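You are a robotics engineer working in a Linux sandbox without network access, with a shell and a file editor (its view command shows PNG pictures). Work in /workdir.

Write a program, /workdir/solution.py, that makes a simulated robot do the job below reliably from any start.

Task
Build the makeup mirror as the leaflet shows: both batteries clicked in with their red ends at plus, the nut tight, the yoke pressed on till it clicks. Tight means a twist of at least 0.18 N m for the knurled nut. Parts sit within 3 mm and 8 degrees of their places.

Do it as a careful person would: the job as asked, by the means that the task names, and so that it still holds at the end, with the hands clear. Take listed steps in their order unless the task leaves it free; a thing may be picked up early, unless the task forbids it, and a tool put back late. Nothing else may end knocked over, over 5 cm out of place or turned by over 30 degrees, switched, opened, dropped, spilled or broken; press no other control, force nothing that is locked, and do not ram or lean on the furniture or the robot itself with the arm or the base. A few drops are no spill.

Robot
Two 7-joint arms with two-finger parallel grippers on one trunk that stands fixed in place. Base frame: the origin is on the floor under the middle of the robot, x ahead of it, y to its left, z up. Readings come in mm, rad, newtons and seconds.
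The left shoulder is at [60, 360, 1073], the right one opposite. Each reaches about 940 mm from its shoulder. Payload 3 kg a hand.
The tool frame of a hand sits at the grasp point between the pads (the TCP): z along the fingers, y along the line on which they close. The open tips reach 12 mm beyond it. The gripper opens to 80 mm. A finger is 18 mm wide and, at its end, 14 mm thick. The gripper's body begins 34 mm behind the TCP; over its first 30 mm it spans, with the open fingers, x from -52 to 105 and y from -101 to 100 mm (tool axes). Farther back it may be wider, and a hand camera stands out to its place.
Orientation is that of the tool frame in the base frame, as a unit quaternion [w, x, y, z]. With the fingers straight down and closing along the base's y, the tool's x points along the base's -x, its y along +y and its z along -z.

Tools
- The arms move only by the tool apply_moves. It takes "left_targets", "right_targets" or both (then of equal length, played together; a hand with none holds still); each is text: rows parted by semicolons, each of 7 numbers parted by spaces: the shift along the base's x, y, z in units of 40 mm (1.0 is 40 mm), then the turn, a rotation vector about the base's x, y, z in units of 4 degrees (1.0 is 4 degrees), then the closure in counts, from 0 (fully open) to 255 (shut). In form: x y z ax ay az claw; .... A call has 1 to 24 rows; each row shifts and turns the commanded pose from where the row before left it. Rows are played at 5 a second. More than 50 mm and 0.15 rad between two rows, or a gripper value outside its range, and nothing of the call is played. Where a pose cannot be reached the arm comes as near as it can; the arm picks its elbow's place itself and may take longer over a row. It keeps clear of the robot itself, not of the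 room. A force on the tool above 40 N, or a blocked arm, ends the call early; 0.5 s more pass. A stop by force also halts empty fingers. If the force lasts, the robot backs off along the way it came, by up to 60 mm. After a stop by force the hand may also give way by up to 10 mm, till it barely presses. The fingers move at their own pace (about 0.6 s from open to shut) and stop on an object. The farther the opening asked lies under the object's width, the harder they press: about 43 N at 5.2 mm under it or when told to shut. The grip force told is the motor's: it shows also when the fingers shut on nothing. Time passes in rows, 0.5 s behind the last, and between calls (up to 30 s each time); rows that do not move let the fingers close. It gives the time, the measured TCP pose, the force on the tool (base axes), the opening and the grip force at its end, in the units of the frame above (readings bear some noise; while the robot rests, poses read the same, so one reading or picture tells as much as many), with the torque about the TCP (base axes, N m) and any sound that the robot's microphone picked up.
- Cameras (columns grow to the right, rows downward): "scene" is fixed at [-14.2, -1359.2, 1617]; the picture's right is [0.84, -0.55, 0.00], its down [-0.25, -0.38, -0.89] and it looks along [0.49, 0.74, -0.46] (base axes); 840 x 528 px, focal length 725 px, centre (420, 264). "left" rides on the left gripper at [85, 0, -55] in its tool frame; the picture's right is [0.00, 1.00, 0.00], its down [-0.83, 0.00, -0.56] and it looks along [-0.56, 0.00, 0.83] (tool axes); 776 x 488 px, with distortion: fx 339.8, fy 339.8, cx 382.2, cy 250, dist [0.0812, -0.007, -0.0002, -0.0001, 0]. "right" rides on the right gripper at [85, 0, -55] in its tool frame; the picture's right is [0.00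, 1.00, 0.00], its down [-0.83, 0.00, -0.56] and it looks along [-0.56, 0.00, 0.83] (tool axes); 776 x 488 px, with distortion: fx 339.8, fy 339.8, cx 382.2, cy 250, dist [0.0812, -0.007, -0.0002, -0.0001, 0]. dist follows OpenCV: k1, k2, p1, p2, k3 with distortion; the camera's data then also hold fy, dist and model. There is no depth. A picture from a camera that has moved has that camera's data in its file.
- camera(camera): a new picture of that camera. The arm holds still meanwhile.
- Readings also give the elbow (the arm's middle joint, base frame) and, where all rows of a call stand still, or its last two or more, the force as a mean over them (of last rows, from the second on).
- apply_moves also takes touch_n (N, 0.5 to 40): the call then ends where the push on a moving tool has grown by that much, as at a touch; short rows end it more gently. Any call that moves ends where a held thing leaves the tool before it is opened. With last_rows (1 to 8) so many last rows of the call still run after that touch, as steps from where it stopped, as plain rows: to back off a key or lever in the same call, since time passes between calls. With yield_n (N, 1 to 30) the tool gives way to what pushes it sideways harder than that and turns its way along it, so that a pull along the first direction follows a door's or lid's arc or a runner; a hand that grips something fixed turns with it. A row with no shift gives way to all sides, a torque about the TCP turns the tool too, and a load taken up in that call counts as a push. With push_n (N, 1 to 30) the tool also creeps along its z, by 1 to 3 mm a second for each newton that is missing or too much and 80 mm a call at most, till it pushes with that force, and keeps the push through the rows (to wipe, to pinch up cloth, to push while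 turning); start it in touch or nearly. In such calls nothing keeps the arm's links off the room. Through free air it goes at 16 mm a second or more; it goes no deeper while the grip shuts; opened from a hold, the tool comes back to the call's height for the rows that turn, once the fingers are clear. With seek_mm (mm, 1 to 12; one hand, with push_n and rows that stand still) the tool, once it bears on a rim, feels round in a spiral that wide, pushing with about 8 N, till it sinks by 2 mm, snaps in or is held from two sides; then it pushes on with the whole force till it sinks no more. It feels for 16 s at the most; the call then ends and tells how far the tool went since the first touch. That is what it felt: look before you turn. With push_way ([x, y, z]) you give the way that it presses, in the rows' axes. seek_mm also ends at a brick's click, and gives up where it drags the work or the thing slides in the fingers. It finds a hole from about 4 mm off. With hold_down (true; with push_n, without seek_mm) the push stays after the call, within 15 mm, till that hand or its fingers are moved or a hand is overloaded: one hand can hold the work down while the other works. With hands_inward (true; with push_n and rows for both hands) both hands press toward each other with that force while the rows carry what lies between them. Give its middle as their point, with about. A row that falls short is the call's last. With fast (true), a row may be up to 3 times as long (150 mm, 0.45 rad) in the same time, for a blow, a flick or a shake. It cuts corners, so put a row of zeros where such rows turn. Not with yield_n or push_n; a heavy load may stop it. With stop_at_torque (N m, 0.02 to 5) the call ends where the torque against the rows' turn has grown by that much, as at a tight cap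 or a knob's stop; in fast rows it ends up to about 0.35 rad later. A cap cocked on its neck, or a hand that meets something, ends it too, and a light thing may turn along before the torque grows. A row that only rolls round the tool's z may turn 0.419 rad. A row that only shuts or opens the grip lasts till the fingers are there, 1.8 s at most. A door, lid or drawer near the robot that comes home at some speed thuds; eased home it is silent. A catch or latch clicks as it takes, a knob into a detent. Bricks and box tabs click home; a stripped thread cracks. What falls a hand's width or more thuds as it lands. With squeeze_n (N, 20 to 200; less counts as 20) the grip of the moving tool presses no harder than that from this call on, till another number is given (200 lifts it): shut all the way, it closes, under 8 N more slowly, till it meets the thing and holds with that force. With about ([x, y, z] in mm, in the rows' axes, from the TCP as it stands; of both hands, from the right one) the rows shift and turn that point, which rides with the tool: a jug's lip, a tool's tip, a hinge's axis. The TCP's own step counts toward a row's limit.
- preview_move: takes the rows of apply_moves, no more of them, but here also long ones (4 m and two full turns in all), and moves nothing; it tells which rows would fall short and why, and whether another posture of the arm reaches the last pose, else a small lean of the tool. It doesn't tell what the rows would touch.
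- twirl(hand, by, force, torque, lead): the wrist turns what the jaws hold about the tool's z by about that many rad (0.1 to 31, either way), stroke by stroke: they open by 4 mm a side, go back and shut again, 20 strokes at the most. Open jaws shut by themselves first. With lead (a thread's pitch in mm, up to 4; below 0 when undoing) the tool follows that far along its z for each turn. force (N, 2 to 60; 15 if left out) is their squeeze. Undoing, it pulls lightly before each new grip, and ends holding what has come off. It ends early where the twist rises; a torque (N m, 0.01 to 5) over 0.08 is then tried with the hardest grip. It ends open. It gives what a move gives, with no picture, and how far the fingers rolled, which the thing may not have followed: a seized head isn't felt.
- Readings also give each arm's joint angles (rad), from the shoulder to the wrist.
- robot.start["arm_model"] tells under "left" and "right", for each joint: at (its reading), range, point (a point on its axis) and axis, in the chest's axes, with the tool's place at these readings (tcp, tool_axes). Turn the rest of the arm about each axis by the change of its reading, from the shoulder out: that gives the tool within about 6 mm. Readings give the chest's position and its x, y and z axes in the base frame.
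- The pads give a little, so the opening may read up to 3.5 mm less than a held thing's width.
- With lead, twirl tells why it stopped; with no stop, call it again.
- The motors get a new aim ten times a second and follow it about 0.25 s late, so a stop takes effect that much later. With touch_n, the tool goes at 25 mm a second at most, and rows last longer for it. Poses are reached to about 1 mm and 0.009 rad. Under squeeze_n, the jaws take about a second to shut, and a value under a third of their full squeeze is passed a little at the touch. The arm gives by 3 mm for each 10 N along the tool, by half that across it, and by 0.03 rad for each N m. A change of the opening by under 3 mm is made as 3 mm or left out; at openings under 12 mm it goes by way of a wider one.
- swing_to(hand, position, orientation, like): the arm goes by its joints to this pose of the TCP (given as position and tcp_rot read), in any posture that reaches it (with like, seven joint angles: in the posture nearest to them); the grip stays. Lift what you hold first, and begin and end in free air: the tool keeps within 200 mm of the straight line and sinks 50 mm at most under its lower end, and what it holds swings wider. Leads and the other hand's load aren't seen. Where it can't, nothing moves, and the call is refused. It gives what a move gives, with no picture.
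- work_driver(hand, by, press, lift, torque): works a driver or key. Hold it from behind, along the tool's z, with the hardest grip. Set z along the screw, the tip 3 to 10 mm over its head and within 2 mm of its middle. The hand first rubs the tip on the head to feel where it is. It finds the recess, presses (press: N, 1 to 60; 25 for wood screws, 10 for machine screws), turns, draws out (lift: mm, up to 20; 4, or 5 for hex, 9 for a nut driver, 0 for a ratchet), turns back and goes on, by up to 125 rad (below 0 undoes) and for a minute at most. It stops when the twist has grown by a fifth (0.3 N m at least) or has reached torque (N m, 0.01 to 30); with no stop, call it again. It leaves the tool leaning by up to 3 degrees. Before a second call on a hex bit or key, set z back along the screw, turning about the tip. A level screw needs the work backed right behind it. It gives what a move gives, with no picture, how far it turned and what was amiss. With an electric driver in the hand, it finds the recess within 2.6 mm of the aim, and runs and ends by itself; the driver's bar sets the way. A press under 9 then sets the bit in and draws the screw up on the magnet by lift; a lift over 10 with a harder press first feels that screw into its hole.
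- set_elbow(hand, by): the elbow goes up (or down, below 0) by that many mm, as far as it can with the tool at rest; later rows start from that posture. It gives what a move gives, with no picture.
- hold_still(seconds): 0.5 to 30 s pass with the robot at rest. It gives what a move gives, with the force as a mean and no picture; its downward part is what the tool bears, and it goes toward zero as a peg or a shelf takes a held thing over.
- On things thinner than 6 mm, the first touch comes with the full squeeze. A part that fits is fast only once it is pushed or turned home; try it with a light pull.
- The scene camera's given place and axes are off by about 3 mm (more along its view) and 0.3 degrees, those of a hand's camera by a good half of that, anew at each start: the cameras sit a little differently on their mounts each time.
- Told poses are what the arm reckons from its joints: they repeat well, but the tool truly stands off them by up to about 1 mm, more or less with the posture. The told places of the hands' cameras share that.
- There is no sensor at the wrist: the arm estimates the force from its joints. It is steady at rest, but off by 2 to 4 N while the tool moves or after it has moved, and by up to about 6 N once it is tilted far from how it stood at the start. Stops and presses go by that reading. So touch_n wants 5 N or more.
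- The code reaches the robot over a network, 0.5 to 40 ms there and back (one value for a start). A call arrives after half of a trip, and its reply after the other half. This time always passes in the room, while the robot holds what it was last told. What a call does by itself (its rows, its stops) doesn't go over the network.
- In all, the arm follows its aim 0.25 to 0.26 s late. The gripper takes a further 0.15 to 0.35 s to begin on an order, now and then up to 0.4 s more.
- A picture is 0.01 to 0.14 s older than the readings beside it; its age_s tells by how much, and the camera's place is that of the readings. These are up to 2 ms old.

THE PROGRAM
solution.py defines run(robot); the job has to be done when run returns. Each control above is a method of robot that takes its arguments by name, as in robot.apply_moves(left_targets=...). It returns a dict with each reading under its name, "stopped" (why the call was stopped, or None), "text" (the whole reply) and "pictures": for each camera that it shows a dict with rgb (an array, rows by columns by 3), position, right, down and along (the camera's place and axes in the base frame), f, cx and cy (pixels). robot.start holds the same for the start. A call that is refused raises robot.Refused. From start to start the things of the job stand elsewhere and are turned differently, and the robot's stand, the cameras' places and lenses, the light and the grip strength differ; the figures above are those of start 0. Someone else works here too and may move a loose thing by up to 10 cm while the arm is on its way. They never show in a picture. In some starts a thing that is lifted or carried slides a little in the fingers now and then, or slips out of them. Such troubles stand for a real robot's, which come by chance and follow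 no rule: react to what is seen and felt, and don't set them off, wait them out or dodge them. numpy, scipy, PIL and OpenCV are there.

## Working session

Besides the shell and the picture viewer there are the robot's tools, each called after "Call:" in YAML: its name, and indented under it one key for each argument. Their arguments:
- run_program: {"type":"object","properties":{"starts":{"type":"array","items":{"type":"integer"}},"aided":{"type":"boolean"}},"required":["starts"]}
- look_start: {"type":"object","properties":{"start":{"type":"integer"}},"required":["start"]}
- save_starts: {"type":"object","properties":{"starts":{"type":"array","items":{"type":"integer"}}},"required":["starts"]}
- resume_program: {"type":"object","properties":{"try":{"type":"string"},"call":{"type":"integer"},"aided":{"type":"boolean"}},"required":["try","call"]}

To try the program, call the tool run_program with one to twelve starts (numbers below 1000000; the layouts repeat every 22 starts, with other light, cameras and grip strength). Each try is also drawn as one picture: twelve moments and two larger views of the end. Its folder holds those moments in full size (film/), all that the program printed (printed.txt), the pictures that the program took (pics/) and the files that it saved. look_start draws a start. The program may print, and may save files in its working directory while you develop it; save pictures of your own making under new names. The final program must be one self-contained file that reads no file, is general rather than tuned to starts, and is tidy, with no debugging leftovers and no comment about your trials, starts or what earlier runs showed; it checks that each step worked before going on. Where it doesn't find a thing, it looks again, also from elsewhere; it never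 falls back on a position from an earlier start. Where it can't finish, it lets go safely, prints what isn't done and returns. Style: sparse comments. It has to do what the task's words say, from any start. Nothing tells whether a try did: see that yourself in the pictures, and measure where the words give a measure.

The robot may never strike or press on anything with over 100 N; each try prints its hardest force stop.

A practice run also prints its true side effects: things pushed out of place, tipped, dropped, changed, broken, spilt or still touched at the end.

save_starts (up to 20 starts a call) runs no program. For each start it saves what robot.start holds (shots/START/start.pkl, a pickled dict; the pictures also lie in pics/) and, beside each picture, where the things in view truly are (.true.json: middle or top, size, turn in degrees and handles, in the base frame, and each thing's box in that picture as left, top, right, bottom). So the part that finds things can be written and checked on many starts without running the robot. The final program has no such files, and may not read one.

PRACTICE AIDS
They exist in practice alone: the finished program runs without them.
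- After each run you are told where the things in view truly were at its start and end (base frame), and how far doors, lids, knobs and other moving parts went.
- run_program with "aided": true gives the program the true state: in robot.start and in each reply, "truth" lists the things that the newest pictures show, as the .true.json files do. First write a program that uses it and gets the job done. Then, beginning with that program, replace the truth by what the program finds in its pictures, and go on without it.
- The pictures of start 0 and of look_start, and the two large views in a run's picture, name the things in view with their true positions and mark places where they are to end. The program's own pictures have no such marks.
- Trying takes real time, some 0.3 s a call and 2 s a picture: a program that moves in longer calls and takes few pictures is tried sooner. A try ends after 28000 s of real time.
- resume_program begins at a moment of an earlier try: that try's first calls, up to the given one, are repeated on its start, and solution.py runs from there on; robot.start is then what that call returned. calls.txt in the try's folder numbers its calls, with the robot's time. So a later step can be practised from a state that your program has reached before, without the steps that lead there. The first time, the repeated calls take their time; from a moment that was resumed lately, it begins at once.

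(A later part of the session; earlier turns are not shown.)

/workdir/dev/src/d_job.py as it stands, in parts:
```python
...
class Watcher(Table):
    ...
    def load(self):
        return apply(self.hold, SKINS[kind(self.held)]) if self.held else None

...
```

```bash
cd /workdir; sed -n 400,779p dev/src/d_job.py; cat dev/src/e_run.py dev/src/x1.py dev/src/z_debug.py
```

```text
        for arm in (self.right, self.left):
            self.use(arm)
            plan = self.plan_shove(arm, key)
            if plan:
                pushed, pose, shift = plan
                log('shove', pushed, f1(pose[:3, 3]), f1(shift))  #D
                self.failed_grips.append(pose)
                arm.opening = OPEN
                self.travel(lifted(pose, 70), pose)
                self.lost.update((key, pushed))
                arm.jaws(0)
                arm.go(lifted(pose, 25), step=20, touch_n=10)
                arm.go(pose, step=5, within=1.2, touch_n=10)
                arm.move(shifted(pose, shift), 5, touch_n=14 if pushed == key else 25)
                self.loose[pushed] = shifted(self.loose[pushed], (arm.pose - pose)[:3, 3] - 10 * unit(shift))
                arm.move(shifted(arm.pose, -6 * unit(shift)))
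                arm.rise(60)
                break
        self.lost.add(key)
        raise Trouble(f"the {kind(key)} could not be gripped where it was")

    def plan_slide(self, goal):
        """The cost and the grip on a post of the head's rest that is easiest for sliding it to the goal."""
        points, own = self.obstacles("head", "head rest"), np.r_[SKINS["head rest"], SKINS["head"]]
        rest = self.loose["head rest"]
        return min((Plan(sum(self.effort(self.right, T @ grip, 27, points, apply(T, own), 1.5) for T in (rest, goal))
                         + self.distrust(rest @ grip), grip) for grip in POST_GRIPS), key=first)

    def slide_rest(self, goal):
        """Slides the head's rest over the table, with the head if that is on it."""
        self.use(self.right)
        arm, loaded = self.right, "head" in self.loose
        cost, grip = self.plan_slide(goal)
        if cost == math.inf:
            raise Trouble("the head's rest is out of reach")
        self.lost.update(["head"] * loaded)
        back = stand(0, 0, -45)
        arm.opening = OPEN
        self.failed_grips.append(self.loose["head rest"] @ grip)
        self.travel(self.loose["head rest"] @ grip @ back, self.loose["head rest"] @ grip, goal @ grip, goal @ grip @ back)
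        self.measure("head rest", arm.look(), 15)
        self.lost.add("head rest")
        pose = frame((*self.loose["head rest"][:2, 3], LAID_OUT["head"].pose[2, 3]), turn(Z, heading(self.loose["head rest"][:, 0])))
        try:
            arm.opening = 27
            arm.go(pose @ grip @ stand(0, 0, -20), step=10, within=1.2)
            arm.go(pose @ grip, step=5, within=1.2, touch_n=10)
            if abs(arm.jaws(0) - 17) > 3:
                raise Trouble("the grip on the head's rest failed")
            arm.go(shifted(frame((*goal[:2, 3], pose[2, 3]), turn(Z, heading(goal[:, 0]))) @ grip, 0.5 * Z), step=8)
            self.loose["head rest"] = arm.pose @ inv(grip)
            self.failed_grips.pop()
        finally:
            arm.jaws(27)
            arm.move(arm.pose @ back, 10)
        arm.jaws(OPEN)
        self.measure("head rest", arm.look(), 20)
        self.note("head" if loaded else "head rest", self.loose["head rest"])

    def pull_rest(self, targets):
        """Slides the head's rest toward the robot, no farther than the hand needs to take the head."""
        rest = self.loose["head rest"]
        if self.rest_home is None:
            self.rest_home = rest
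        nearby = cKDTree(self.obstacles("head", "head rest")[:, :2])
        inward = unit((self.right.shoulder - rest[:3, 3]) * (1, 1, 0))
        for distance, aside in itertools.product(range(30, 221, 15), (0, -25, 25, -50, 50)):
            goal = shifted(rest, distance * turn(Z, aside) @ inward)
            swept = np.concatenate([apply(shifted(rest, k * (goal - rest)[:3, 3]), SKINS["head rest"]) for k in (0.3, 0.65, 1)])
            if nearby.query(swept[:, :2])[0].min() > 12 and self.plan_slide(goal)[0] < math.inf:
                self.loose["head rest"] = goal
                cost = self.plan_fetch("head", goal, targets).cost
                self.loose["head rest"] = rest
                if cost < 9:
                    log('rest goes by', distance, aside)  #D
                    return self.slide_rest(goal)
        raise Trouble("the head is out of reach")

    def fetch(self, keys, seats):
        """Has the right hand take one of the parts, so that it can be put at one of the seats in the base."""
        targets = [self.base @ seat for seat in seats]
        if self.held:
            self.look()
            if self.arm is self.right and self.grip.fits and self.choose(targets) is not None:
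                return
            self.put_aside()
        self.locate(keys)
        for moves_left in (3, 2, 1, 0):
            self.use(self.right)
            (_, grip), key = min(((self.plan_fetch(key, self.loose[key], targets), key) for key in keys), key=lambda option: option[0].cost)
            if grip:
                return self.pick(key, grip)
            if moves_left and key == "head" and gap(self.loose[key], self.loose["head rest"])[0] < 5:
                self.pull_rest(targets)
            elif moves_left:
                self.bring_closer(key, targets)
        raise Trouble(f"the {kind(key)} cannot be gripped where it is")

    def align(self, seats, above, aside=0.0):
        """Brings the held part exactly over one of its seats, that much above it; gives the seat and the hand's pose there.

        On the way it stops higher up, and that far aside, to see the base."""
        arm, name, clearance = self.arm, kind(self.held), self.gauge(self.arm, self.load)

        def lookout(pose):
            return shifted(pose, (above + 22) * Z - aside * unit(pose[:3, 0] * (1, 1, 0)))

        targets = [self.base @ seat for seat in seats]
        target = self.choose([T for T in targets if not aside or clearance(lookout(T @ inv(self.hold))) > 20] or targets)
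        if target is None:
            raise Trouble(f"the {name} cannot be put on as it is held")
        seat, pose, off = inv(self.base) @ target, target @ inv(self.hold), (arm.pose @ self.hold - target)[:3, 3]
        if name in ROUND and norm(off[:2]) < 5 and off[2] < above - 8:
            return seat, shifted(arm.pose, -off[2] * Z)
        for _ in range(3):
            self.travel(lookout(pose), pose)
            self.check_base(self.look())
            before, pose = pose, self.base @ seat @ inv(self.hold)
            if max(gap(before, pose)) < 5:
                break
        arm.go(shifted(pose, (above + 22) * Z), step=20)
        arm.go(shifted(pose, (above + 8) * Z), step=20, touch_n=10)
        arm.go(shifted(pose, above * Z), step=20, within=1.0, touch_n=10)
        return seat, pose

    def press_home(self, over):
        """Presses with the shut fingertips, which touch the part at that pose; tells whether it clicked."""
        arm = self.right
        if norm((arm.pose - over)[:3, 3]) > 25:
            arm.opening = 40
            self.travel(shifted(over, 30 * Z))
        else:
            arm.rise(max(10, over[2, 3] - arm.pose[2, 3] + 5))
        arm.go(shifted(over, 11 * Z), within=1)
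        arm.jaws(0)
        arm.lower(14, 6, 2)
        arm.press()
        log('click', arm.clicked, 'height %.1f' % (arm.pose[2, 3] - over[2, 3]))  #D
        arm.rise(15)
        return arm.clicked

    def recover(self):
        """Frees the hand after a mishap, and notes a part that it has lost."""
        arm = self.arm
        arm.reading = self.robot.hold_still(seconds=1.0)
        if self.held and abs(arm.width - self.grip.width) > 3:
            key = self.release(0)
            self.loose[key] = frame((*self.loose[key][:2, 3], TABLE))
        if not self.held:
            arm.jaws(min(OPEN, arm.width + 14))
        if arm.pose[2, 3] < TABLE + 260:
            arm.move(shifted(arm.pose, (10 if self.held in ROUND else 30) * Z) if self.held else lifted(arm.pose, 30), 10)

    def start_afresh(self):
        if self.held:
            self.put_aside()
        self.park()

    def let_go(self):
        """Empties the hand: onto a free place if it can, else onto whatever is below."""
        try:
            self.put_aside()
        except Trouble:
            self.recover()
        if self.held:
            self.arm.lower(self.arm.pose[2, 3] - TABLE, 7)
            self.release(18)
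            self.arm.rise(45)


# ---------------------------------------------------------------- the steps

PITCH = 1.75
TWIST = 0.32


class Job(Handler):
    def __init__(self, robot):
        super().__init__(robot)
        self.rest_home = None

    def set_base(self):
        """Reads the base, and shifts or turns it a little where the hand could not work on it."""
        if self.held and self.held not in BATTERIES:
            self.put_aside()
        self.read_base()
        if self.has("cover") or self.handy(self.base, self.obstacles("base"), 3):
            return
        if self.held:
            self.put_aside()
        points, base = self.obstacles("base"), self.base
        nearby = cKDTree(points[:, :2])
        for x, y, angle in sorted(grid_of(range(-160, 161, 10), range(-160, 161, 10), range(-45, 46, 5)), key=lambda v: norm(v * (1, 1, 1.5))):
            place = frame(base[:3, 3] + (x, y, 0), turn(Z, angle) @ base[:3, :3])
            if nearby.query(place[:2, 3])[0] > 75 and self.handy(place, points, 16) and self.is_bare(place[:3, 3], 75, nearby):
                log('base goes by', x, y, angle)  #D
                grip = self.plan_fetch("base", base, [place]).grip
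                if grip:
                    self.pick("base", grip)
                    self.put_down(place, [place])
                    return self.read_base()
                break
        raise Trouble("the base is out of reach")

    def put_battery(self):
        arm, keys = self.right, [key for key in BATTERIES if key in self.loose or key in self.lost or key == self.held]
        taken = [T[1, 3] for name, T in self.fitted if name == "battery"]
        slots = [stand(0, y, PARTS["battery"].seat) for y in (-SLOT, SLOT) if y not in taken]
        if not self.held:
            self.locate(keys)
        key, slot = next(((key, slot) for key in keys for slot in slots if self.lies_on(key, slot, 9)), (None, None))
        if key is None:
            seats = [shifted(slot, 11 * Z) @ spin for slot in slots for spin in ROLLED]
            self.fetch(keys, seats)
            slot = stand(0, self.align(seats, 5)[0][1, 3].round(), PARTS["battery"].seat)
            arm.lower(14, 6, 2)
            key = self.release(8)
        self.press_home(self.base @ slot @ grip_at(7, 10, -12, math.copysign(90, slot[1, 3])))
        arm.opening = OPEN
        arm.rise(50)
        view = arm.look()
        self.check_seat(key, slot, view)
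        minus, plus = (view.sample("red", apply(self.base @ slot, grid_of((15 * end, 19 * end), 0, 0))) for end in SIDES)
        log('red ends', f2((minus, plus)))  #D
        if minus > plus + 0.3:
            self.lost.add(key)
            raise Trouble("the battery lies the wrong way round")
        self.count_in(key, slot)

    def thread_on(self, name):
        """Lowers the cover, the column or the nut over the rod; the nut stays on top of the thread."""
        arm, height = self.right, PARTS[name].seat + (10 if name == "nut" else 0)
        seat = stand(0, 0, height)
        self.locate([name])
        if not self.lies_on(name, seat):
            seats = [seat @ spin for spin in ANY_YAW]
            self.fetch([name], seats)
            pose = self.align(seats, 113 - height, 110 if name == "cover" else 0)[1]
            self.set_in(pose)
            if name == "nut" and arm.pose[2, 3] < pose[2, 3] - 4.5:
                # Only its underside catches on the thread.
                self.hold = self.first_hold = self.hold @ FLIPS["nut"]
                arm.rise(36, 6)
                raise Trouble("the nut is upside down")
            self.release(18)
            arm.rise(124 - height)
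            arm.jaws(OPEN)
        self.check_seat(name, seat, arm.look())
        self.count_in(name, seat)

    def stroke_nut(self, yaw, firmly):
        """Turns the nut by one stroke of the wrist; gives the angle and whether the twist stopped it."""
        arm, nut = self.right, self.fitted[-1][1]
        arm.spin((yaw - tilt_and_yaw(arm.pose)[1] + 20) % 360 - 20)
        arm.go(stand(*self.base[:2, 3], TABLE + nut[2, 3] + 14, hand(yaw)), within=1)
        if abs(arm.jaws(0) - PARTS["nut"].grips[0].width) > 2.5:
            raise Trouble("the grip on the nut failed")
        start = tilt_and_yaw(arm.pose)[1]
        stopped = arm.spin(-280, 5, stop_at_torque=TWIST, push_n=20, push_way=[0, 0, -1]) if firmly else arm.spin(-280)
        angle = (start - tilt_and_yaw(arm.pose)[1] + 20) % 360 - 20
        nut[2, 3] = max(PARTS["nut"].seat, nut[2, 3] - PITCH * angle / 360)
        arm.jaws(44)
        log('turned %.0f' % angle, 'to %.1f' % nut[2, 3])  #D
        if stopped and "torque" not in stopped:
            raise Trouble(stopped)
        return angle, bool(stopped)

    def screw_nut(self):
        """Runs the nut down, then turns it, with the base pressed down, till the twist stops two strokes running."""
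        arm, nut, seat = self.right, self.fitted[-1][1], PARTS["nut"].seat
        yaw = heading(self.base[:3, 3] - arm.shoulder) - arm.roll_range[0] - 20
        arm.opening = 44
        self.travel(stand(*self.base[:2, 3], TABLE + 140, hand(yaw)))
        self.check_base(arm.look())
        note_nut(self)  #D
        while nut[2, 3] > seat + 2.4:
            self.stroke_nut(yaw, False)
        stopped = tight = False
        for _ in range(7):
            stopped_before, (angle, stopped) = stopped, self.stroke_nut(yaw, True)
            tight = stopped_before and stopped and angle < 45
            if tight:
                break
        arm.rise(45)
        arm.jaws(OPEN)
        view = arm.look()
        note_nut(self)  #D
        self.check_base(view)
        fits = [fit(NUT, self.base @ stand(0, 0, seat + up), [view], np.array([0.5, 0.5, 3, 0.5, 0.5, 0.1])) for up in (0, 5, 10)]
        height = (inv(self.base) @ best(fits)[0])[2, 3]
        log('nut height %.1f' % height, 'tight', tight)  #D
        if height > seat + 3:
            nut[2, 3] = height
        if height > seat + 3 or not tight:
            raise Trouble("the nut is not tight")

    def put_yoke(self):
        arm, seats = self.right, [shifted(spin, PARTS["yoke"].seat * Z) for spin in HALF_TURN]
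        if not self.held:
            self.locate(["yoke"])
        seat = next((seat for seat in seats if self.lies_on("yoke", seat, 6)), None)
        if seat is None:
            self.fetch(["yoke"], seats)
            seat, pose = self.align(seats, 19)
            self.set_in(pose)
            self.release(18)
            self.loose["base"] = shifted(self.base, (arm.pose - pose)[:3, 3] * (0.5, 0.5, 0))
        overs = [self.base @ seat @ grip_at(32.5, 0, yaw=yaw) for yaw in (-21, 21, 159, 201)]
        clicked = self.press_home(min((over for over in overs if arm.slack(over) > -10), key=lambda over: gap(over, arm.pose)[1], default=overs[0]))
        arm.rise(70)
        arm.jaws(OPEN)
        self.check_seat("yoke", seat, arm.look())
        if not clicked:
            raise Trouble("the yoke did not click")
        self.count_in("yoke", seat)

    def put_head(self):
        arm, seats = self.right, [shifted(spin, PARTS["head"].seat * Z) for spin in HALF_TURN]
        self.locate(["head"])
        seat = next((seat for seat in seats if self.lies_on("head", seat)), None)
        if seat is None:
            self.fetch(["head"], seats)
            seat, pose = self.align(seats, 20)
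            self.set_in(pose, 4)
            self.release(30)
            arm.rise(45)
            arm.jaws(OPEN)
        self.check_seat("head", seat, arm.look())
        self.count_in("head", seat)

    def put_rest_back(self):
        if self.rest_home is not None:
            self.locate(["head rest"])
            if self.loose["head rest"][:3, 0] @ self.rest_home[:3, 0] < 0:
                self.rest_home = self.rest_home @ HALF_TURN[1]
            self.slide_rest(self.rest_home)
            distance, angle = gap(self.loose["head rest"], self.rest_home)
            if distance > 25 or angle > 15:
                raise Trouble("the head's rest is not back in its place")

    def attempt(self, title, step):
        """Tries a step till it works, freeing the hand and looking again after each mishap."""
        for failures in range(10):
            try:
                if failures in (4, 7):
                    self.start_afresh()
                if "base" in self.lost and step != self.set_base:
                    self.set_base()
                step()
                return True
            except (Trouble, self.robot.Refused) as trouble:
                print(f"{title}: {str(trouble)[:70]}")
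                log('TROUBLE', title, trouble)  #D
                self.recover()
        return False

    def steps(self):
        return [("looking over the table", self.survey), ("readying the base", self.set_base),
                ("the first battery", self.put_battery), ("the second battery", self.put_battery),
                *[(f"the {name}", functools.partial(self.thread_on, name)) for name in ROUND],
                ("tightening the nut", self.screw_nut), ("reading the blade", self.read_base), ("the yoke", self.put_yoke),
                ("the mirror head", self.put_head), ("putting the head's rest back", self.put_rest_back)]


def work(job, steps):
    try:
        while steps and job.attempt(*steps[0]):
            save_state(job, steps[0][0])  #D
            steps.pop(0)
    except Exception as error:
        print(f"{steps[0][0]}: {error!r}")
        log(traceback.format_exc())  #D
    if steps:
        save_state(job, 'gave up')  #D
        print("Not done:", ", ".join(title for title, _ in steps))
    else:
        print("The mirror is built.")
    if job.held:
        job.attempt("letting go", job.let_go)
    job.attempt("clearing the hand", job.park)


def run(robot):
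    job = Job(robot)
    work(job, job.steps())

def run(robot):
    robot=Counting(robot); job=Job(robot); t=_time.time()
    rng=np.random.default_rng(int(abs(robot.start['right_position'][0])*10)+SEED)
    for n in STRESS: DROPS[n]=[rng.uniform(*SPAN)]
    try: work(job, job.steps())
    except Exception: log(traceback.format_exc()); print(traceback.format_exc()[-400:])
    log('real time %.0f'%(_time.time()-t)); dump()
STRESS=('yoke','head'); SPAN=(.2,.85); SEED=2


import pickle, traceback, time as _time
def extra(r): return [l[:120] for l in r['text'].split('\n') if not l.startswith(('left','right','chest','time','head pan','stops so'))]
def f1(v): return '('+' '.join('%.1f'%x for x in np.ravel(v))+')'
def f2(v): return '('+' '.join('%.2f'%x for x in np.ravel(v))+')'
CALLS=[0]; JOINTS=[]; FITS=[]; VIEWS=[]; STATES={}
def log(*a):
    with open('log.txt','a') as f: print('[%d]'%CALLS[0],*a,file=f)
def log_move(arm,goal,n,options):
    e=arm.pose[:3,3]-goal[:3,3]
    log('  mv',arm.side[0],'t%.0f'%arm.reading['time_s'],n,f1(arm.pose[:3,3]),'y%.0f'%tilt_and_yaw(arm.pose)[1],'e',f1(e),'%.1f'%gap(arm.pose,goal)[1],'F',f1(arm.read('ft_force')),'Tz %.2f'%arm.read('wrist_torque')[2],'w%.1f'%arm.width,' '.join('%s=%s'%kv for kv in options.items()),extra(arm.reading) or '')
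TN=dict(leaflet='mirror leaflet',base='mirror base',head='mirror head',yoke='yoke',cover='battery cover',battery='battery',nut='knurled nut',column='column')
MID=dict(base=54.5,cover=19.5,column=12.5,nut=6,yoke=45.5,head=0,battery=0,leaflet=0)
def note_pose(tag,key,T,robot):
    if 'rest' in key: return log(tag,key,f1(T[:3,3]),'%.1f'%heading(T[:,0]),[(t['centre'],t['yaw'],t['tilt']) for t in robot.truth if t['name']=='mirror rest'])
    n=key.split()[0]; c=apply(T,MID[n]*Z); t=[t for t in robot.truth if t['name']==TN[n]]; s=''
    if t and n!='leaflet':
        t=min(t,key=lambda t:norm(c-t['centre'])); s='err '+f1(c-t['centre'])+('' if n in ROUND else ' yaw %.1f'%((heading(T[:,0])-t['yaw']+90)%180-90))
    log(tag,key,f1(T[:3,3]),'%.1f'%heading(T[:,0]),s)
def note_view(view,arm):
    view.call=CALLS[0]; VIEWS.append(dict(call=CALLS[0],side=arm.side,pose=view.pose,tool=view.tool,width=arm.width,at=view.picture['position'],truth=arm.robot.truth))
    log('look',arm.side[0],'|'.join('%s %s y%d t%d'%(t['name'].split()[-1],f1(t['centre']).replace('.0',''),t['yaw'],t['tilt']) for t in arm.robot.truth if 'rest' not in t['name'] and 'leaf' not in t['name'] and norm(np.array(t['centre'])-view.tool[:3,3])<170))
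def note_fit(name,view,T0,T,share,solids=None):
    FITS.append(dict(name=name,call=getattr(view,'call',0),T0=T0,T=T,share=share))
def dump():
    pickle.dump(dict(joints=JOINTS,fits=FITS,views=VIEWS,states=STATES),open('dbg.pkl','wb'))
def save_state(job,tag):
    STATES[tag]=pickle.loads(pickle.dumps(dict(call=CALLS[0],job={k:(tuple(v) if k=='grip' and v else v) for k,v in job.__dict__.items() if k not in('robot','left','right','views','arm')},active=job.arm.side,views=[(v.picture,v.pose,v.tool) for v in job.views] if tag.startswith('looking') else None,arms={a.side:dict(wood=a.wood,calibrated=a.calibrated,told_mount=a.told_mount,mount=a.mount,opening=a.opening,shoulder=a.shoulder,roll_range=a.roll_range) for a in(job.left,job.right)})))
    log('=====',tag)
def note_nut(job):
    y={t['name']:t['yaw'] for t in job.robot.truth}
    if 'knurled nut' in y and 'mirror base' in y: log('nut rel %.0f'%((y['mirror base']-y['knurled nut'])%360),'base',y['mirror base'])
DROPS={}
def drop_test(job,poses):
    n=job.held and kind(job.held)
    if DROPS.get(n) and len(poses)>6:
        k=max(1,round(DROPS[n].pop(0)*len(poses))); arm=job.arm; arm.play(poses[:k]); arm.jaws(min(80,arm.width+12)); arm.jaws(0); log('DROPPED',n,f1(arm.pose[:3,3])); raise Trouble('dropped on purpose')
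    return poses
class Counting:
    def __init__(s,r): s._r=r; s.start=r.start; s.Refused=r.Refused; s.truth=r.start.get('truth',[])
    def __getattr__(s,n):
        f=getattr(s._r,n)
        def g(**k):
            CALLS[0]+=1; r=f(**k)
            if 'right_joint angles' in r: JOINTS.append({k:v for k,v in r.items() if k.split('_',1)[-1] in ('position','tcp_rot','joint angles','elbow')}|dict(call=CALLS[0]))
            if r.get('truth'): s.truth=r['truth']
            return r
        return g
def resumed(robot,run,tag,root=None):
    st=pickle.load(open('/workdir/runs/%s/dbg.pkl'%run,'rb'))['states'][tag]
    job=Job.__new__(Job); job.robot=robot; job.__dict__.update(st['job']); CALLS[0]=st['call']; job.grip=job.grip and Grip(*job.grip)
    for side in('left','right'):
        a=Arm.__new__(Arm); a.robot=robot; a.side=side; a.clicked=False; a.__dict__.update(st['arms'][side]); setattr(job,side,a)
    job.arm=getattr(job,st['active']); job.views=[View(*v) for v in pickle.load(open('/workdir/runs/%s/dbg.pkl'%(root or run),'rb'))['states']['looking over the table']['views']]
    r=robot.hold_still(seconds=0.5); job.left.reading=job.right.reading=r
    return job
```

```bash
cd /workdir; cat dev/lg dev/sm; ls runs | tail -30
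```

```text
#!/bin/bash
# lg RUN [from-pattern] : compact log
d=$(ls -d /workdir/runs/$1*|head -1)
sed -n "/${2:-.}/,\$p" $d/log.txt | sed -E "s/ \(right hand\)| \(left hand\)//; s/the force on the tool changed by as much as was asked.*/touch/; s/(look .).*(\|[^|]*)$/\1 ..\2/; s/push_way=\[0, 0, -1\]//" | cut -c1-${3:-170}
#!/bin/bash
# sm RUN : per-start summary
for d in /workdir/runs/$1*; do echo "== $(basename $d)"; grep -E "${2:-TROUBLE|Traceback|Error|poor|real time|click|left to go|seat |wall|base goes|confirm|turn 0}" $d/log.txt | grep -v " mv " | sed -E 's/ \([0-9. -]+\) [-0-9.]+ err/ err/' | cut -c1-110 | tr '\n' ';' | sed 's/;\[/; [/g'; echo; done
033_start2
033_start22
033_start27
033_start3
033_start4
033_start7
034_start0
034_start20
034_start21
034_start30
034_start5
034_start6
035_start1000
035_start1001
035_start1002
036_start10
036_start12
036_start18
036_start3
036_start4
036_start7
037_start12
038_start23
038_start24
038_start27
038_start33
038_start36
038_start37
038_start41
038_start42
```

```bash
cd /workdir; dev/lg 038_start37 '===== the yoke' 200 | grep -v "^\[[0-9]*\] look\|hold \|held " | cut -c1-190 | head -130
```

```text
[376] ===== the yoke
[378] plan right head 0.5 w 16.0 yaw 115 tilt 0 yaw 96 tilt 1
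[380] way False 0 26 [952. 951. 962. 945. 941. 938. 934. 931.]
[381]   mv r t531 16 (774.2 -480.6 929.1) y115 e (0.4 0.9 0.2) 0.5 F (-0.7 -0.8 -0.2) Tz 0.05 w79.8  
[382] measure 0.84 head (776.5 -479.8 811.7) 115.2 err (2.5 2.2 -1.3) yaw 0.2
[383]   mv r t533 5 (777.0 -479.3 881.6) y115 e (0.3 0.4 0.7) 0.2 F (-1.3 0.0 -0.2) Tz 0.05 w79.8  
[384] measure 0.83 head (776.1 -479.8 811.9) 115.2 err (2.1 2.2 -1.1) yaw 0.2
[385]   mv r t534 2 (777.1 -480.4 881.5) y115 e (0.1 -1.1 -0.1) 0.0 F (-0.5 0.0 -0.8) Tz 0.06 w43.7  
[386]   mv r t536 7 (776.2 -479.3 858.1) y115 e (-0.1 0.4 -0.8) 0.5 F (0.4 -0.3 -0.4) Tz 0.10 w43.7 touch_n=10 
[387]   mv r t538 2 (775.9 -479.3 857.7) y115 e (-0.3 0.0 -0.4) 0.3 F (-1.8 -1.5 0.3) Tz 0.05 w16.0  
[388]   mv r t539 5 (775.5 -479.2 882.8) y115 e (-0.4 0.1 0.1) 0.1 F (-0.6 -0.7 -3.1) Tz -0.02 w16.0  
[392] way False 0 20 [ 940.  955.  955.  940.  985. 1045. 1060. 1060. 1045.]
[393]   mv r t544 17 (654.3 -169.3 1060.8) y99 e (0.4 -0.2 0.8) 0.3 F (-0.4 -1.2 -2.7) Tz 0.03 w16.0  
[394]   mv r t545 2 (654.4 -169.3 1060.8) y99 e (0.1 0.0 0.0) 0.6 F (-0.3 -1.5 -0.3) Tz 0.03 w28.0  ['heard: thud']
[395]   mv r t547 2 (654.4 -169.3 1060.8) y99 e (0.0 0.0 0.0) 0.0 F (-0.4 -1.4 -0.3) Tz 0.03 w0.0  
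[395] DROPPED head (654.4 -169.3 1060.8)
[395] TROUBLE the mirror head dropped on purpose
[397]   mv r t550 2 (654.4 -169.3 1060.8) y99 e (0.0 0.0 0.0) 0.0 F (-0.4 -1.5 -0.4) Tz 0.03 w16.0  
[398]   mv r t551 2 (654.4 -169.3 1060.8) y99 e (0.0 0.0 0.0) 0.0 F (-0.4 -1.4 -0.3) Tz 0.02 w30.0  
[399] way False 0 32 [1061. 1059. 1052. 1043. 1034. 1025. 1017. 1008.  999.  990.  981.  972.]
[400]   mv r t556 24 (612.5 -85.6 968.1) y-63 e (0.4 0.3 0.1) 0.3 F (-0.7 0.1 0.2) Tz 0.08 w79.5  
[402] way False 0 32 [969. 972. 976. 980. 984. 986.]
[403]   mv r t560 12 (665.4 -170.7 986.2) y-3 e (-0.4 0.1 -0.2) 0.4 F (0.1 -0.1 -0.7) Tz 0.12 w79.5  
[405] way False 0 32 [986. 986. 982. 978. 974. 970.]
[406]   mv r t562 12 (603.7 -249.8 968.1) y57 e (0.3 -1.2 0.1) 0.1 F (-0.4 -0.4 -0.1) Tz 0.12 w79.5  
[407] sightings head 0.31 (764.3 -165.1 746.5) z0.02 0.31 (764.3 -165.1 746.5) z0.02 0.31 (764.3 -165.1 746.5) z-0.02 0.30 (764.3 -165.1 746.6) z-0.03
[408] way False 0 24 [968. 967. 960. 951.]
[409]   mv r t572 8 (731.8 -179.4 946.9) y25 e (-0.4 0.7 0.1) 0.5 F (0.3 0.0 0.2) Tz 0.03 w79.5  
[410] confirm 0.69 0.70
[410] note head (764.0 -165.1 749.7) -144.7 err (-0.0 -0.1 1.7) yaw 0.3
[410] shoves [(-4, 'head', '(22.6 -128.0)'), (1, 'head', '(45.0 -77.9)'), (35, 'head', '(15.6 -88.6)'), (38, 'base', '(-84.6 -30.8)')]
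[412] shove head (750.1 -86.4 757.0) (22.6 -128.0 0.0)
[414] way False 0 31 [947. 943. 923. 905. 905. 905. 905.]
[415]   mv r t581 16 (749.6 -86.6 826.4) y-50 e (-0.5 -0.2 -0.6) 0.0 F (-1.1 0.0 -1.3) Tz 0.05 w79.5  
[416]   mv r t583 2 (749.7 -86.8 826.6) y-50 e (0.1 -0.2 0.2) 0.4 F (-0.2 0.3 -1.2) Tz 0.16 w0.0  
[417]   mv r t585 5 (750.2 -86.3 782.1) y-50 e (0.1 0.1 0.1) 0.2 F (-0.6 0.4 -0.7) Tz 0.04 w0.0 touch_n=10 
[418]   mv r t587 8 (750.6 -86.6 756.9) y-50 e (0.5 -0.2 -0.1) 0.2 F (-0.5 -0.1 -0.7) Tz 0.04 w0.0 touch_n=10 
[420]   mv r t594 28 (771.7 -213.6 757.3) y-50 e (-1.0 0.9 0.3) 0.4 F (-0.6 1.5 0.8) Tz 0.18 w0.0 touch_n=14 
[421]   mv r t595 1 (770.0 -207.8 755.9) y-50 e (-0.7 -0.1 -1.4) 0.2 F (-0.3 -0.6 -1.5) Tz 0.16 w0.0  
[422]   mv r t596 5 (770.2 -207.4 816.4) y-50 e (0.2 0.4 0.5) 0.0 F (-0.4 -0.5 -2.5) Tz 0.14 w0.0  
[422] TROUBLE the mirror head the head could not be gripped where it was
[424]   mv r t599 2 (770.2 -208.2 816.7) y-50 e (0.0 0.1 0.0) 0.0 F (-0.3 0.3 -2.4) Tz 0.09 w14.0  
[425]   mv r t601 6 (770.4 -208.2 846.5) y-50 e (0.1 -0.1 -0.2) 0.0 F (-1.0 0.0 -2.4) Tz 0.03 w14.0  
[426] way False 0 32 [905. 905. 944. 968.]
[427]   mv r t604 11 (725.6 -208.6 968.3) y-52 e (0.1 0.0 0.3) 0.6 F (0.0 0.1 0.0) Tz 0.05 w80.1  
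[429] way False 0 32 [969. 971. 975. 978. 980. 981.]
[430]   mv r t606 11 (730.8 -289.9 981.1) y8 e (-0.6 0.3 0.3) 0.6 F (-1.8 0.4 -0.8) Tz -0.01 w80.1  
[432] way False 0 32 [981. 981. 978. 975. 971. 968.]
[433]   mv r t609 11 (749.6 -370.4 967.8) y68 e (0.5 -0.6 -0.2) 0.3 F (-0.9 0.4 -1.1) Tz 0.02 w80.1  
[434] sightings head 0.05 (629.7 -103.6 813.0) z1.00 0.03 (653.6 -99.7 813.0) z1.00
[435] way False 0 32 [968. 972. 976. 980. 984. 986.]
[436]   mv r t620 12 (777.2 -272.4 986.3) y128 e (-0.0 1.0 -0.1) 0.1 F (-2.0 -0.7 0.5) Tz 0.08 w80.1  
[438] way False 0 32 [986. 986. 986. 986. 986. 986. 986. 986. 986. 986. 986. 986. 986. 986.
 986. 986. 986. 986.]
[440]   mv r t628 34 (780.2 -292.1 987.1) y-112 e (0.8 0.5 0.7) 0.3 F (-1.0 -0.2 -1.2) Tz 0.00 w80.1  
[441] sightings head 0.05 (631.4 -103.1 813.1) z1.00 0.03 (658.3 -94.7 813.0) z1.00
[442] way False 0 32 [987. 987. 984. 980. 977. 973. 970.]
[443]   mv r t643 14 (623.8 -44.5 967.8) y-36 e (0.2 0.6 -0.2) 0.2 F (-1.1 -0.6 -0.8) Tz 0.12 w80.1  
[445] way False 0 32 [968. 972. 976. 980. 984. 986.]
[446]   mv r t646 12 (710.3 -96.5 987.2) y24 e (0.0 -0.7 0.8) 0.2 F (0.5 -1.5 -0.7) Tz -0.10 w80.1  
[448] way False 0 32 [987. 987. 983. 979. 974. 970.]
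[449]   mv r t649 12 (689.7 -193.3 968.0) y84 e (-1.0 0.3 0.0) 0.3 F (-1.3 -0.8 -0.9) Tz 0.04 w80.1  
[450] sightings head 0.27 (801.9 -276.4 745.4) z0.01 0.26 (802.2 -276.4 745.3) z0.01 0.26 (802.1 -276.4 745.4) z0.01 0.25 (801.9 -276.2 745.5) z-0.01
[451] way False 0 27 [968. 964. 939. 910. 905.]
[452]   mv r t660 9 (776.3 -297.5 880.9) y38 e (0.1 -0.3 -0.3) 0.2 F (-0.9 -0.3 -1.0) Tz -0.03 w80.1  
[453] confirm 0.67 0.67
[453] note head (802.3 -275.4 748.6) 48.8 err (0.3 0.6 0.6) yaw -0.2
[455] plan right head 15.8 w 14.6 yaw 49 tilt 0 yaw 180 tilt 0
[457] plan right head 15.9 w 14.6 yaw 49 tilt 0 yaw 45 tilt 0
[459] plan right head 22.2 w 14.6 yaw -135 tilt 45 yaw 109 tilt 60
[461] plan right head 4.3 w 16.0 yaw -0 tilt 15 yaw 96 tilt 30
[461] relay right 2
[463] way False 0 32 [905. 905. 905.]
[464]   mv r t701 11 (756.8 -326.1 823.9) y48 e (0.1 0.5 -0.0) 0.4 F (-0.4 -0.7 1.2) Tz -0.05 w80.1  
[465] measure 0.76 head (802.5 -275.7 747.5) 48.9 err (0.5 0.3 -0.5) yaw -0.1
[466]   mv r t703 5 (757.1 -327.0 776.3) y49 e (-0.1 0.2 0.4) 0.3 F (0.0 -0.6 0.2) Tz 0.17 w80.1  
[467] measure 0.75 head (802.5 -275.7 747.1) 48.3 err (0.5 0.3 -0.9) yaw -0.7
[468]   mv r t704 2 (757.1 -327.4 776.4) y49 e (0.0 -0.4 0.1) 0.6 F (-1.5 -0.9 -0.6) Tz 0.10 w43.1  
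[469]   mv r t706 7 (757.2 -326.7 754.1) y48 e (0.3 0.1 0.2) 0.2 F (-0.8 -0.6 0.5) Tz 0.19 w43.1 touch_n=10 
[470]   mv r t708 2 (757.1 -326.6 754.2) y48 e (-0.1 0.1 0.1) 0.1 F (-1.3 -0.6 0.2) Tz 0.13 w15.4  
[471]   mv r t709 5 (757.2 -326.5 778.4) y48 e (0.1 0.1 -0.8) 0.1 F (0.1 -0.5 -3.3) Tz 0.03 w15.4  
[475] way False 0 19 [778. 775. 805.]
[476]   mv r t711 6 (691.3 -314.6 777.0) y45 e (0.1 -0.9 0.7) 0.4 F (-1.6 0.2 -1.9) Tz -0.01 w15.4  
[478]   mv r t712 1 (690.6 -313.5 773.3) y45 e (0.0 0.9 -0.2) 0.4 F (0.2 -0.1 -2.0) Tz 0.05 w15.4 touch_n=10 
[479]   mv r t714 8 (690.6 -313.6 756.1) y45 e (0.0 -0.1 0.6) 0.6 F (-1.3 -0.6 0.9) Tz 0.09 w15.4 touch_n=7 
[480]   mv r t716 2 (690.8 -313.7 755.6) y46 e (0.2 -0.1 -0.5) 0.6 F (-1.0 0.1 -0.3) Tz -0.01 w33.6  
[481]   mv r t717 5 (690.4 -313.6 800.6) y46 e (-0.3 -0.0 0.0) 0.0 F (0.0 -0.9 -1.8) Tz 0.11 w33.6  
[482]   mv r t719 2 (690.5 -313.6 800.5) y46 e (0.1 0.0 -0.1) 0.0 F (0.2 -0.9 -1.9) Tz 0.10 w80.1  
[483] measure 0.72 head (738.5 -265.8 747.1) 45.7 err (0.5 0.2 -0.9) yaw -0.3
[485] plan right head 16.8 w 14.6 yaw 46 tilt 0 yaw 180 tilt 0
[487] plan right head 16.9 w 14.6 yaw 46 tilt 0 yaw 45 tilt 0
[489] plan right head 22.2 w 14.6 yaw -135 tilt 45 yaw 109 tilt 60
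[491] plan right head 4.3 w 16.0 yaw -0 tilt 15 yaw 96 tilt 30
[491] relay right 2
[493] way False 0 32 [905.]
[494]   mv r t759 11 (690.7 -315.1 823.4) y46 e (0.1 -0.3 -0.2) 0.3 F (0.0 0.5 0.3) Tz 0.02 w80.1  
[495] measure 0.78 head (738.3 -265.7 747.5) 45.8 err (0.3 0.3 -0.5) yaw -0.2
[496]   mv r t761 5 (690.3 -314.0 775.7) y46 e (-0.2 0.8 0.1) 0.5 F (-0.2 -0.6 0.6) Tz -0.01 w80.1  
[497] measure 0.75 head (738.5 -265.8 747.1) 45.5 err (0.5 0.2 -0.9) yaw -0.5
[498]   mv r t762 2 (690.1 -315.1 776.1) y46 e (-0.2 -1.1 0.4) 0.0 F (0.0 -1.2 0.9) Tz -0.02 w43.1  
[499]   mv r t764 7 (690.9 -313.8 753.9) y45 e (0.4 0.9 0.3) 0.2 F (-0.5 -0.1 0.1) Tz 0.01 w43.1 touch_n=10 
[500]   mv r t766 2 (690.9 -313.9 753.9) y46 e (0.0 -0.1 0.0) 0.1 F (-1.3 -0.1 0.0) Tz 0.05 w15.4  
[501]   mv r t767 5 (690.8 -314.4 778.9) y45 e (-0.1 -0.5 0.0) 0.3 F (-0.2 -0.2 -2.9) Tz -0.06 w15.4  
[505] way False 0 23 [805.]
[506]   mv r t769 3 (691.4 -313.6 776.2) y45 e (0.3 0.3 -0.1) 0.5 F (0.1 -0.9 -3.2) Tz 0.00 w15.4  
[508]   mv r t770 1 (690.9 -313.5 771.2) y46 e (-0.6 -0.0 -0.6) 0.4 F (-0.1 -1.0 -1.8) Tz 0.01 w15.4 touch_n=10 
[509]   mv r t772 8 (691.2 -313.9 754.3) y46 e (0.3 -0.4 0.5) 0.2 F (-1.2 -0.8 -0.5) Tz -0.05 w15.4 touch_n=7 
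[510]   mv r t773 2 (691.3 -313.9 754.3) y46 e (0.1 0.0 0.0) 0.6 F (-1.7 -0.8 0.7) Tz -0.02 w33.6  
[511]   mv r t774 5 (691.4 -313.7 799.5) y46 e (-0.3 0.6 0.2) 0.0 F (0.0 -0.5 -0.6) Tz -0.06 w33.6  
[512]   mv r t776 2 (691.4 -313.7 799.3) y46 e (0.0 0.0 -0.2) 0.0 F (0.2 -0.5 -0.8) Tz -0.06 w79.8  
[513] measure 0.72 head (739.2 -265.7 747.3) 45.8 err (0.2 0.3 -0.7) yaw -0.2
[515] plan right head 16.8 w 14.6 yaw 46 tilt 0 yaw 180 tilt 0
[517] plan right head 16.9 w 14.6 yaw 46 tilt 0 yaw 45 tilt 0
[519] plan right head 22.2 w 14.6 yaw -135 tilt 45 yaw 109 tilt 60
[521] plan right head 4.3 w 16.0 yaw -0 tilt 15 yaw 96 tilt 30
[521] relay right 2
[523] way False 0 32 [905.]
[524]   mv r t817 11 (692.2 -315.2 823.7) y45 e (0.8 -0.4 0.1) 0.5 F (-0.7 -0.1 0.2) Tz 0.17 w79.8  
[525] measure 0.78 head (739.3 -266.0 747.5) 45.9 err (0.3 -0.0 -0.5) yaw -0.1
[526]   mv r t818 5 (691.2 -314.8 775.6) y46 e (-0.5 0.4 -0.0) 0.3 F (-0.7 -0.8 1.2) Tz 0.00 w79.8  
[527] measure 0.75 head (739.2 -265.6 747.3) 45.5 err (0.2 0.4 -0.7) yaw -0.5
[528]   mv r t820 2 (691.1 -314.9 775.6) y46 e (-0.1 -0.1 0.0) 0.5 F (-0.9 -1.3 0.6) Tz 0.06 w42.8  
[529]   mv r t822 7 (691.0 -314.5 753.9) y46 e (-0.2 -0.0 0.3) 0.5 F (-0.2 -0.5 -0.3) Tz -0.01 w42.8 touch_n=10 
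[530]   mv r t823 2 (690.9 -314.5 753.8) y46 e (-0.1 0.0 -0.1) 0.1 F (-0.3 0.0 -0.4) Tz 0.03 w15.4  
[531]   mv r t824 5 (690.9 -314.5 778.5) y46 e (0.0 0.0 -0.3) 0.3 F (-0.5 -0.6 -2.7) Tz -0.12 w15.4  
[535] way False 0 24 [805.]
[536]   mv r t826 3 (690.9 -313.7 775.2) y45 e (-0.3 0.1 -0.2) 0.4 F (0.1 -0.6 -1.7) Tz 0.07 w15.4  
[538]   mv r t827 1 (691.6 -313.7 771.6) y45 e (0.4 0.1 0.2) 0.4 F (-0.4 -0.7 -1.9) Tz 0.08 w15.4 touch_n=10 
[539]   mv r t829 9 (691.7 -314.0 754.1) y45 e (0.1 -0.3 0.7) 0.1 F (-0.1 0.3 -0.7) Tz 0.03 w15.4 touch_n=7 
[540]   mv r t830 2 (691.5 -314.1 753.0) y45 e (-0.2 -0.1 -1.1) 0.0 F (-0.6 0.1 -0.2) Tz 0.08 w33.6  
```

```bash
cd /workdir; dev/lg 038_start37 '^\[540\]' 200 | grep -v "^\[[0-9]*\] look\|hold \|held \|measure\|way False\| plan " | grep -E "TROUBLE|relay|preview|note|shove|poor|=====" | cut -c1-200 | awk '!s[substr($0,index($0,"]"),50)]++' | head -40; python3 - <<'E'
import pickle,numpy as np
np.set_printoptions(precision=2,suppress=True,linewidth=200)
st=pickle.load(open('shots/0/start.pkl','rb'))
print(np.degrees(st['arm_model']['right']['range']).round())
E
```

```text
[543] TROUBLE the mirror head the head cannot be gripped where it is
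[554] relay right 2
[1182] relay right 1
[1198] preview right hand would fall short: row 10, 11, 12, 13, 14, 15, 16, 17 (row 10: joint 7 at its end (1 is at the shoulder); short by 46.0 mm and 0.192 rad; another posture of the arm reaches th
[1209] TROUBLE the mirror head the head is not where it was
[1212] ===== gave up
[1213] preview right hand would fall short: row 8, 9, 10, 11, 12, 13, 14, 15, 16, 17, 18 (row 8: joint 5, 6 at its end (1 is at the shoulder); short by 20.0 mm and 0.14 rad; another posture of the arm
[1215] preview right hand would fall short: row 9, 10, 11, 12, 13, 14, 15, 16, 17 (row 9: joint 5, 6, 7 at its end (1 is at the shoulder); short by 36.0 mm and 0.262 rad; another posture of the arm re
[1216] preview right hand would fall short: row 3, 4, 5, 6, 7, 8, 9, 10, 11, 12, 13, 14, 15, 16, 17, 18 (row 3: joint 5, 6 at its end (1 is at the shoulder); short by 10.0 mm and 0.052 rad; another po
[1217] preview right hand would fall short: row 6, 7, 8, 9, 10, 11, 12, 13, 14, 15, 16, 17, 18, 19, 20, 21, 22, 23 (row 6: joint 5, 6 at its end (1 is at the shoulder); short by 4.0 mm and 0.017 rad; 
[1218] way poor [-55]
[1222] TROUBLE clearing the hand a pose was out of reach
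[1226] preview right hand would fall short: row 2, 3, 4, 5, 6, 7, 8, 9, 10, 11, 12, 13 (row 2: joint 5, 6 at its end (1 is at the shoulder); short by 9.0 mm and 0.035 rad; another posture of the arm r
[1227] preview right hand would fall short: row 7, 8, 9, 10, 11, 12, 13, 14, 15, 16, 17, 21, 23 (row 7: joint 5, 6, 7 at its end (1 is at the shoulder); short by 7.0 mm and 0.035 rad; another posture 
[1228] preview right hand would fall short: row 5, 6, 7, 8, 9, 10, 11, 12, 13, 14 (row 5: joint 5, 6, 7 at its end (1 is at the shoulder); short by 7.0 mm and 0.052 rad; another posture of the arm rea
[1230] preview right hand would fall short: row 4, 5, 6, 7, 8, 9, 10, 11, 12, 13, 14, 15, 16, 17 (row 4: joint 5, 6 at its end (1 is at the shoulder); short by 21.0 mm and 0.244 rad; another posture o
[1231] way poor [-60]
[1267] preview right hand would fall short: row 2, 5, 6, 7, 8, 9, 10, 11, 12, 13, 14, 15, 16, 17, 18 (row 2: joint 5, 7 at its end (1 is at the shoulder); short by 11.0 mm and 0.017 rad; another postu
[1279] preview right hand would fall short: row 2, 4, 5, 6, 7, 8, 9, 10, 11, 12, 13, 14, 15, 16, 17, 18 (row 2: joint 5, 7 at its end (1 is at the shoulder); short by 38.0 mm and 0.017 rad; another po
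[1291] way poor [-55, -65]
[[-164.  164.]
 [ -99.   99.]
 [-164.  164.]
 [   6.  174.]
 [-164.  164.]
 [ -33.  179.]
 [-209.  119.]]
```

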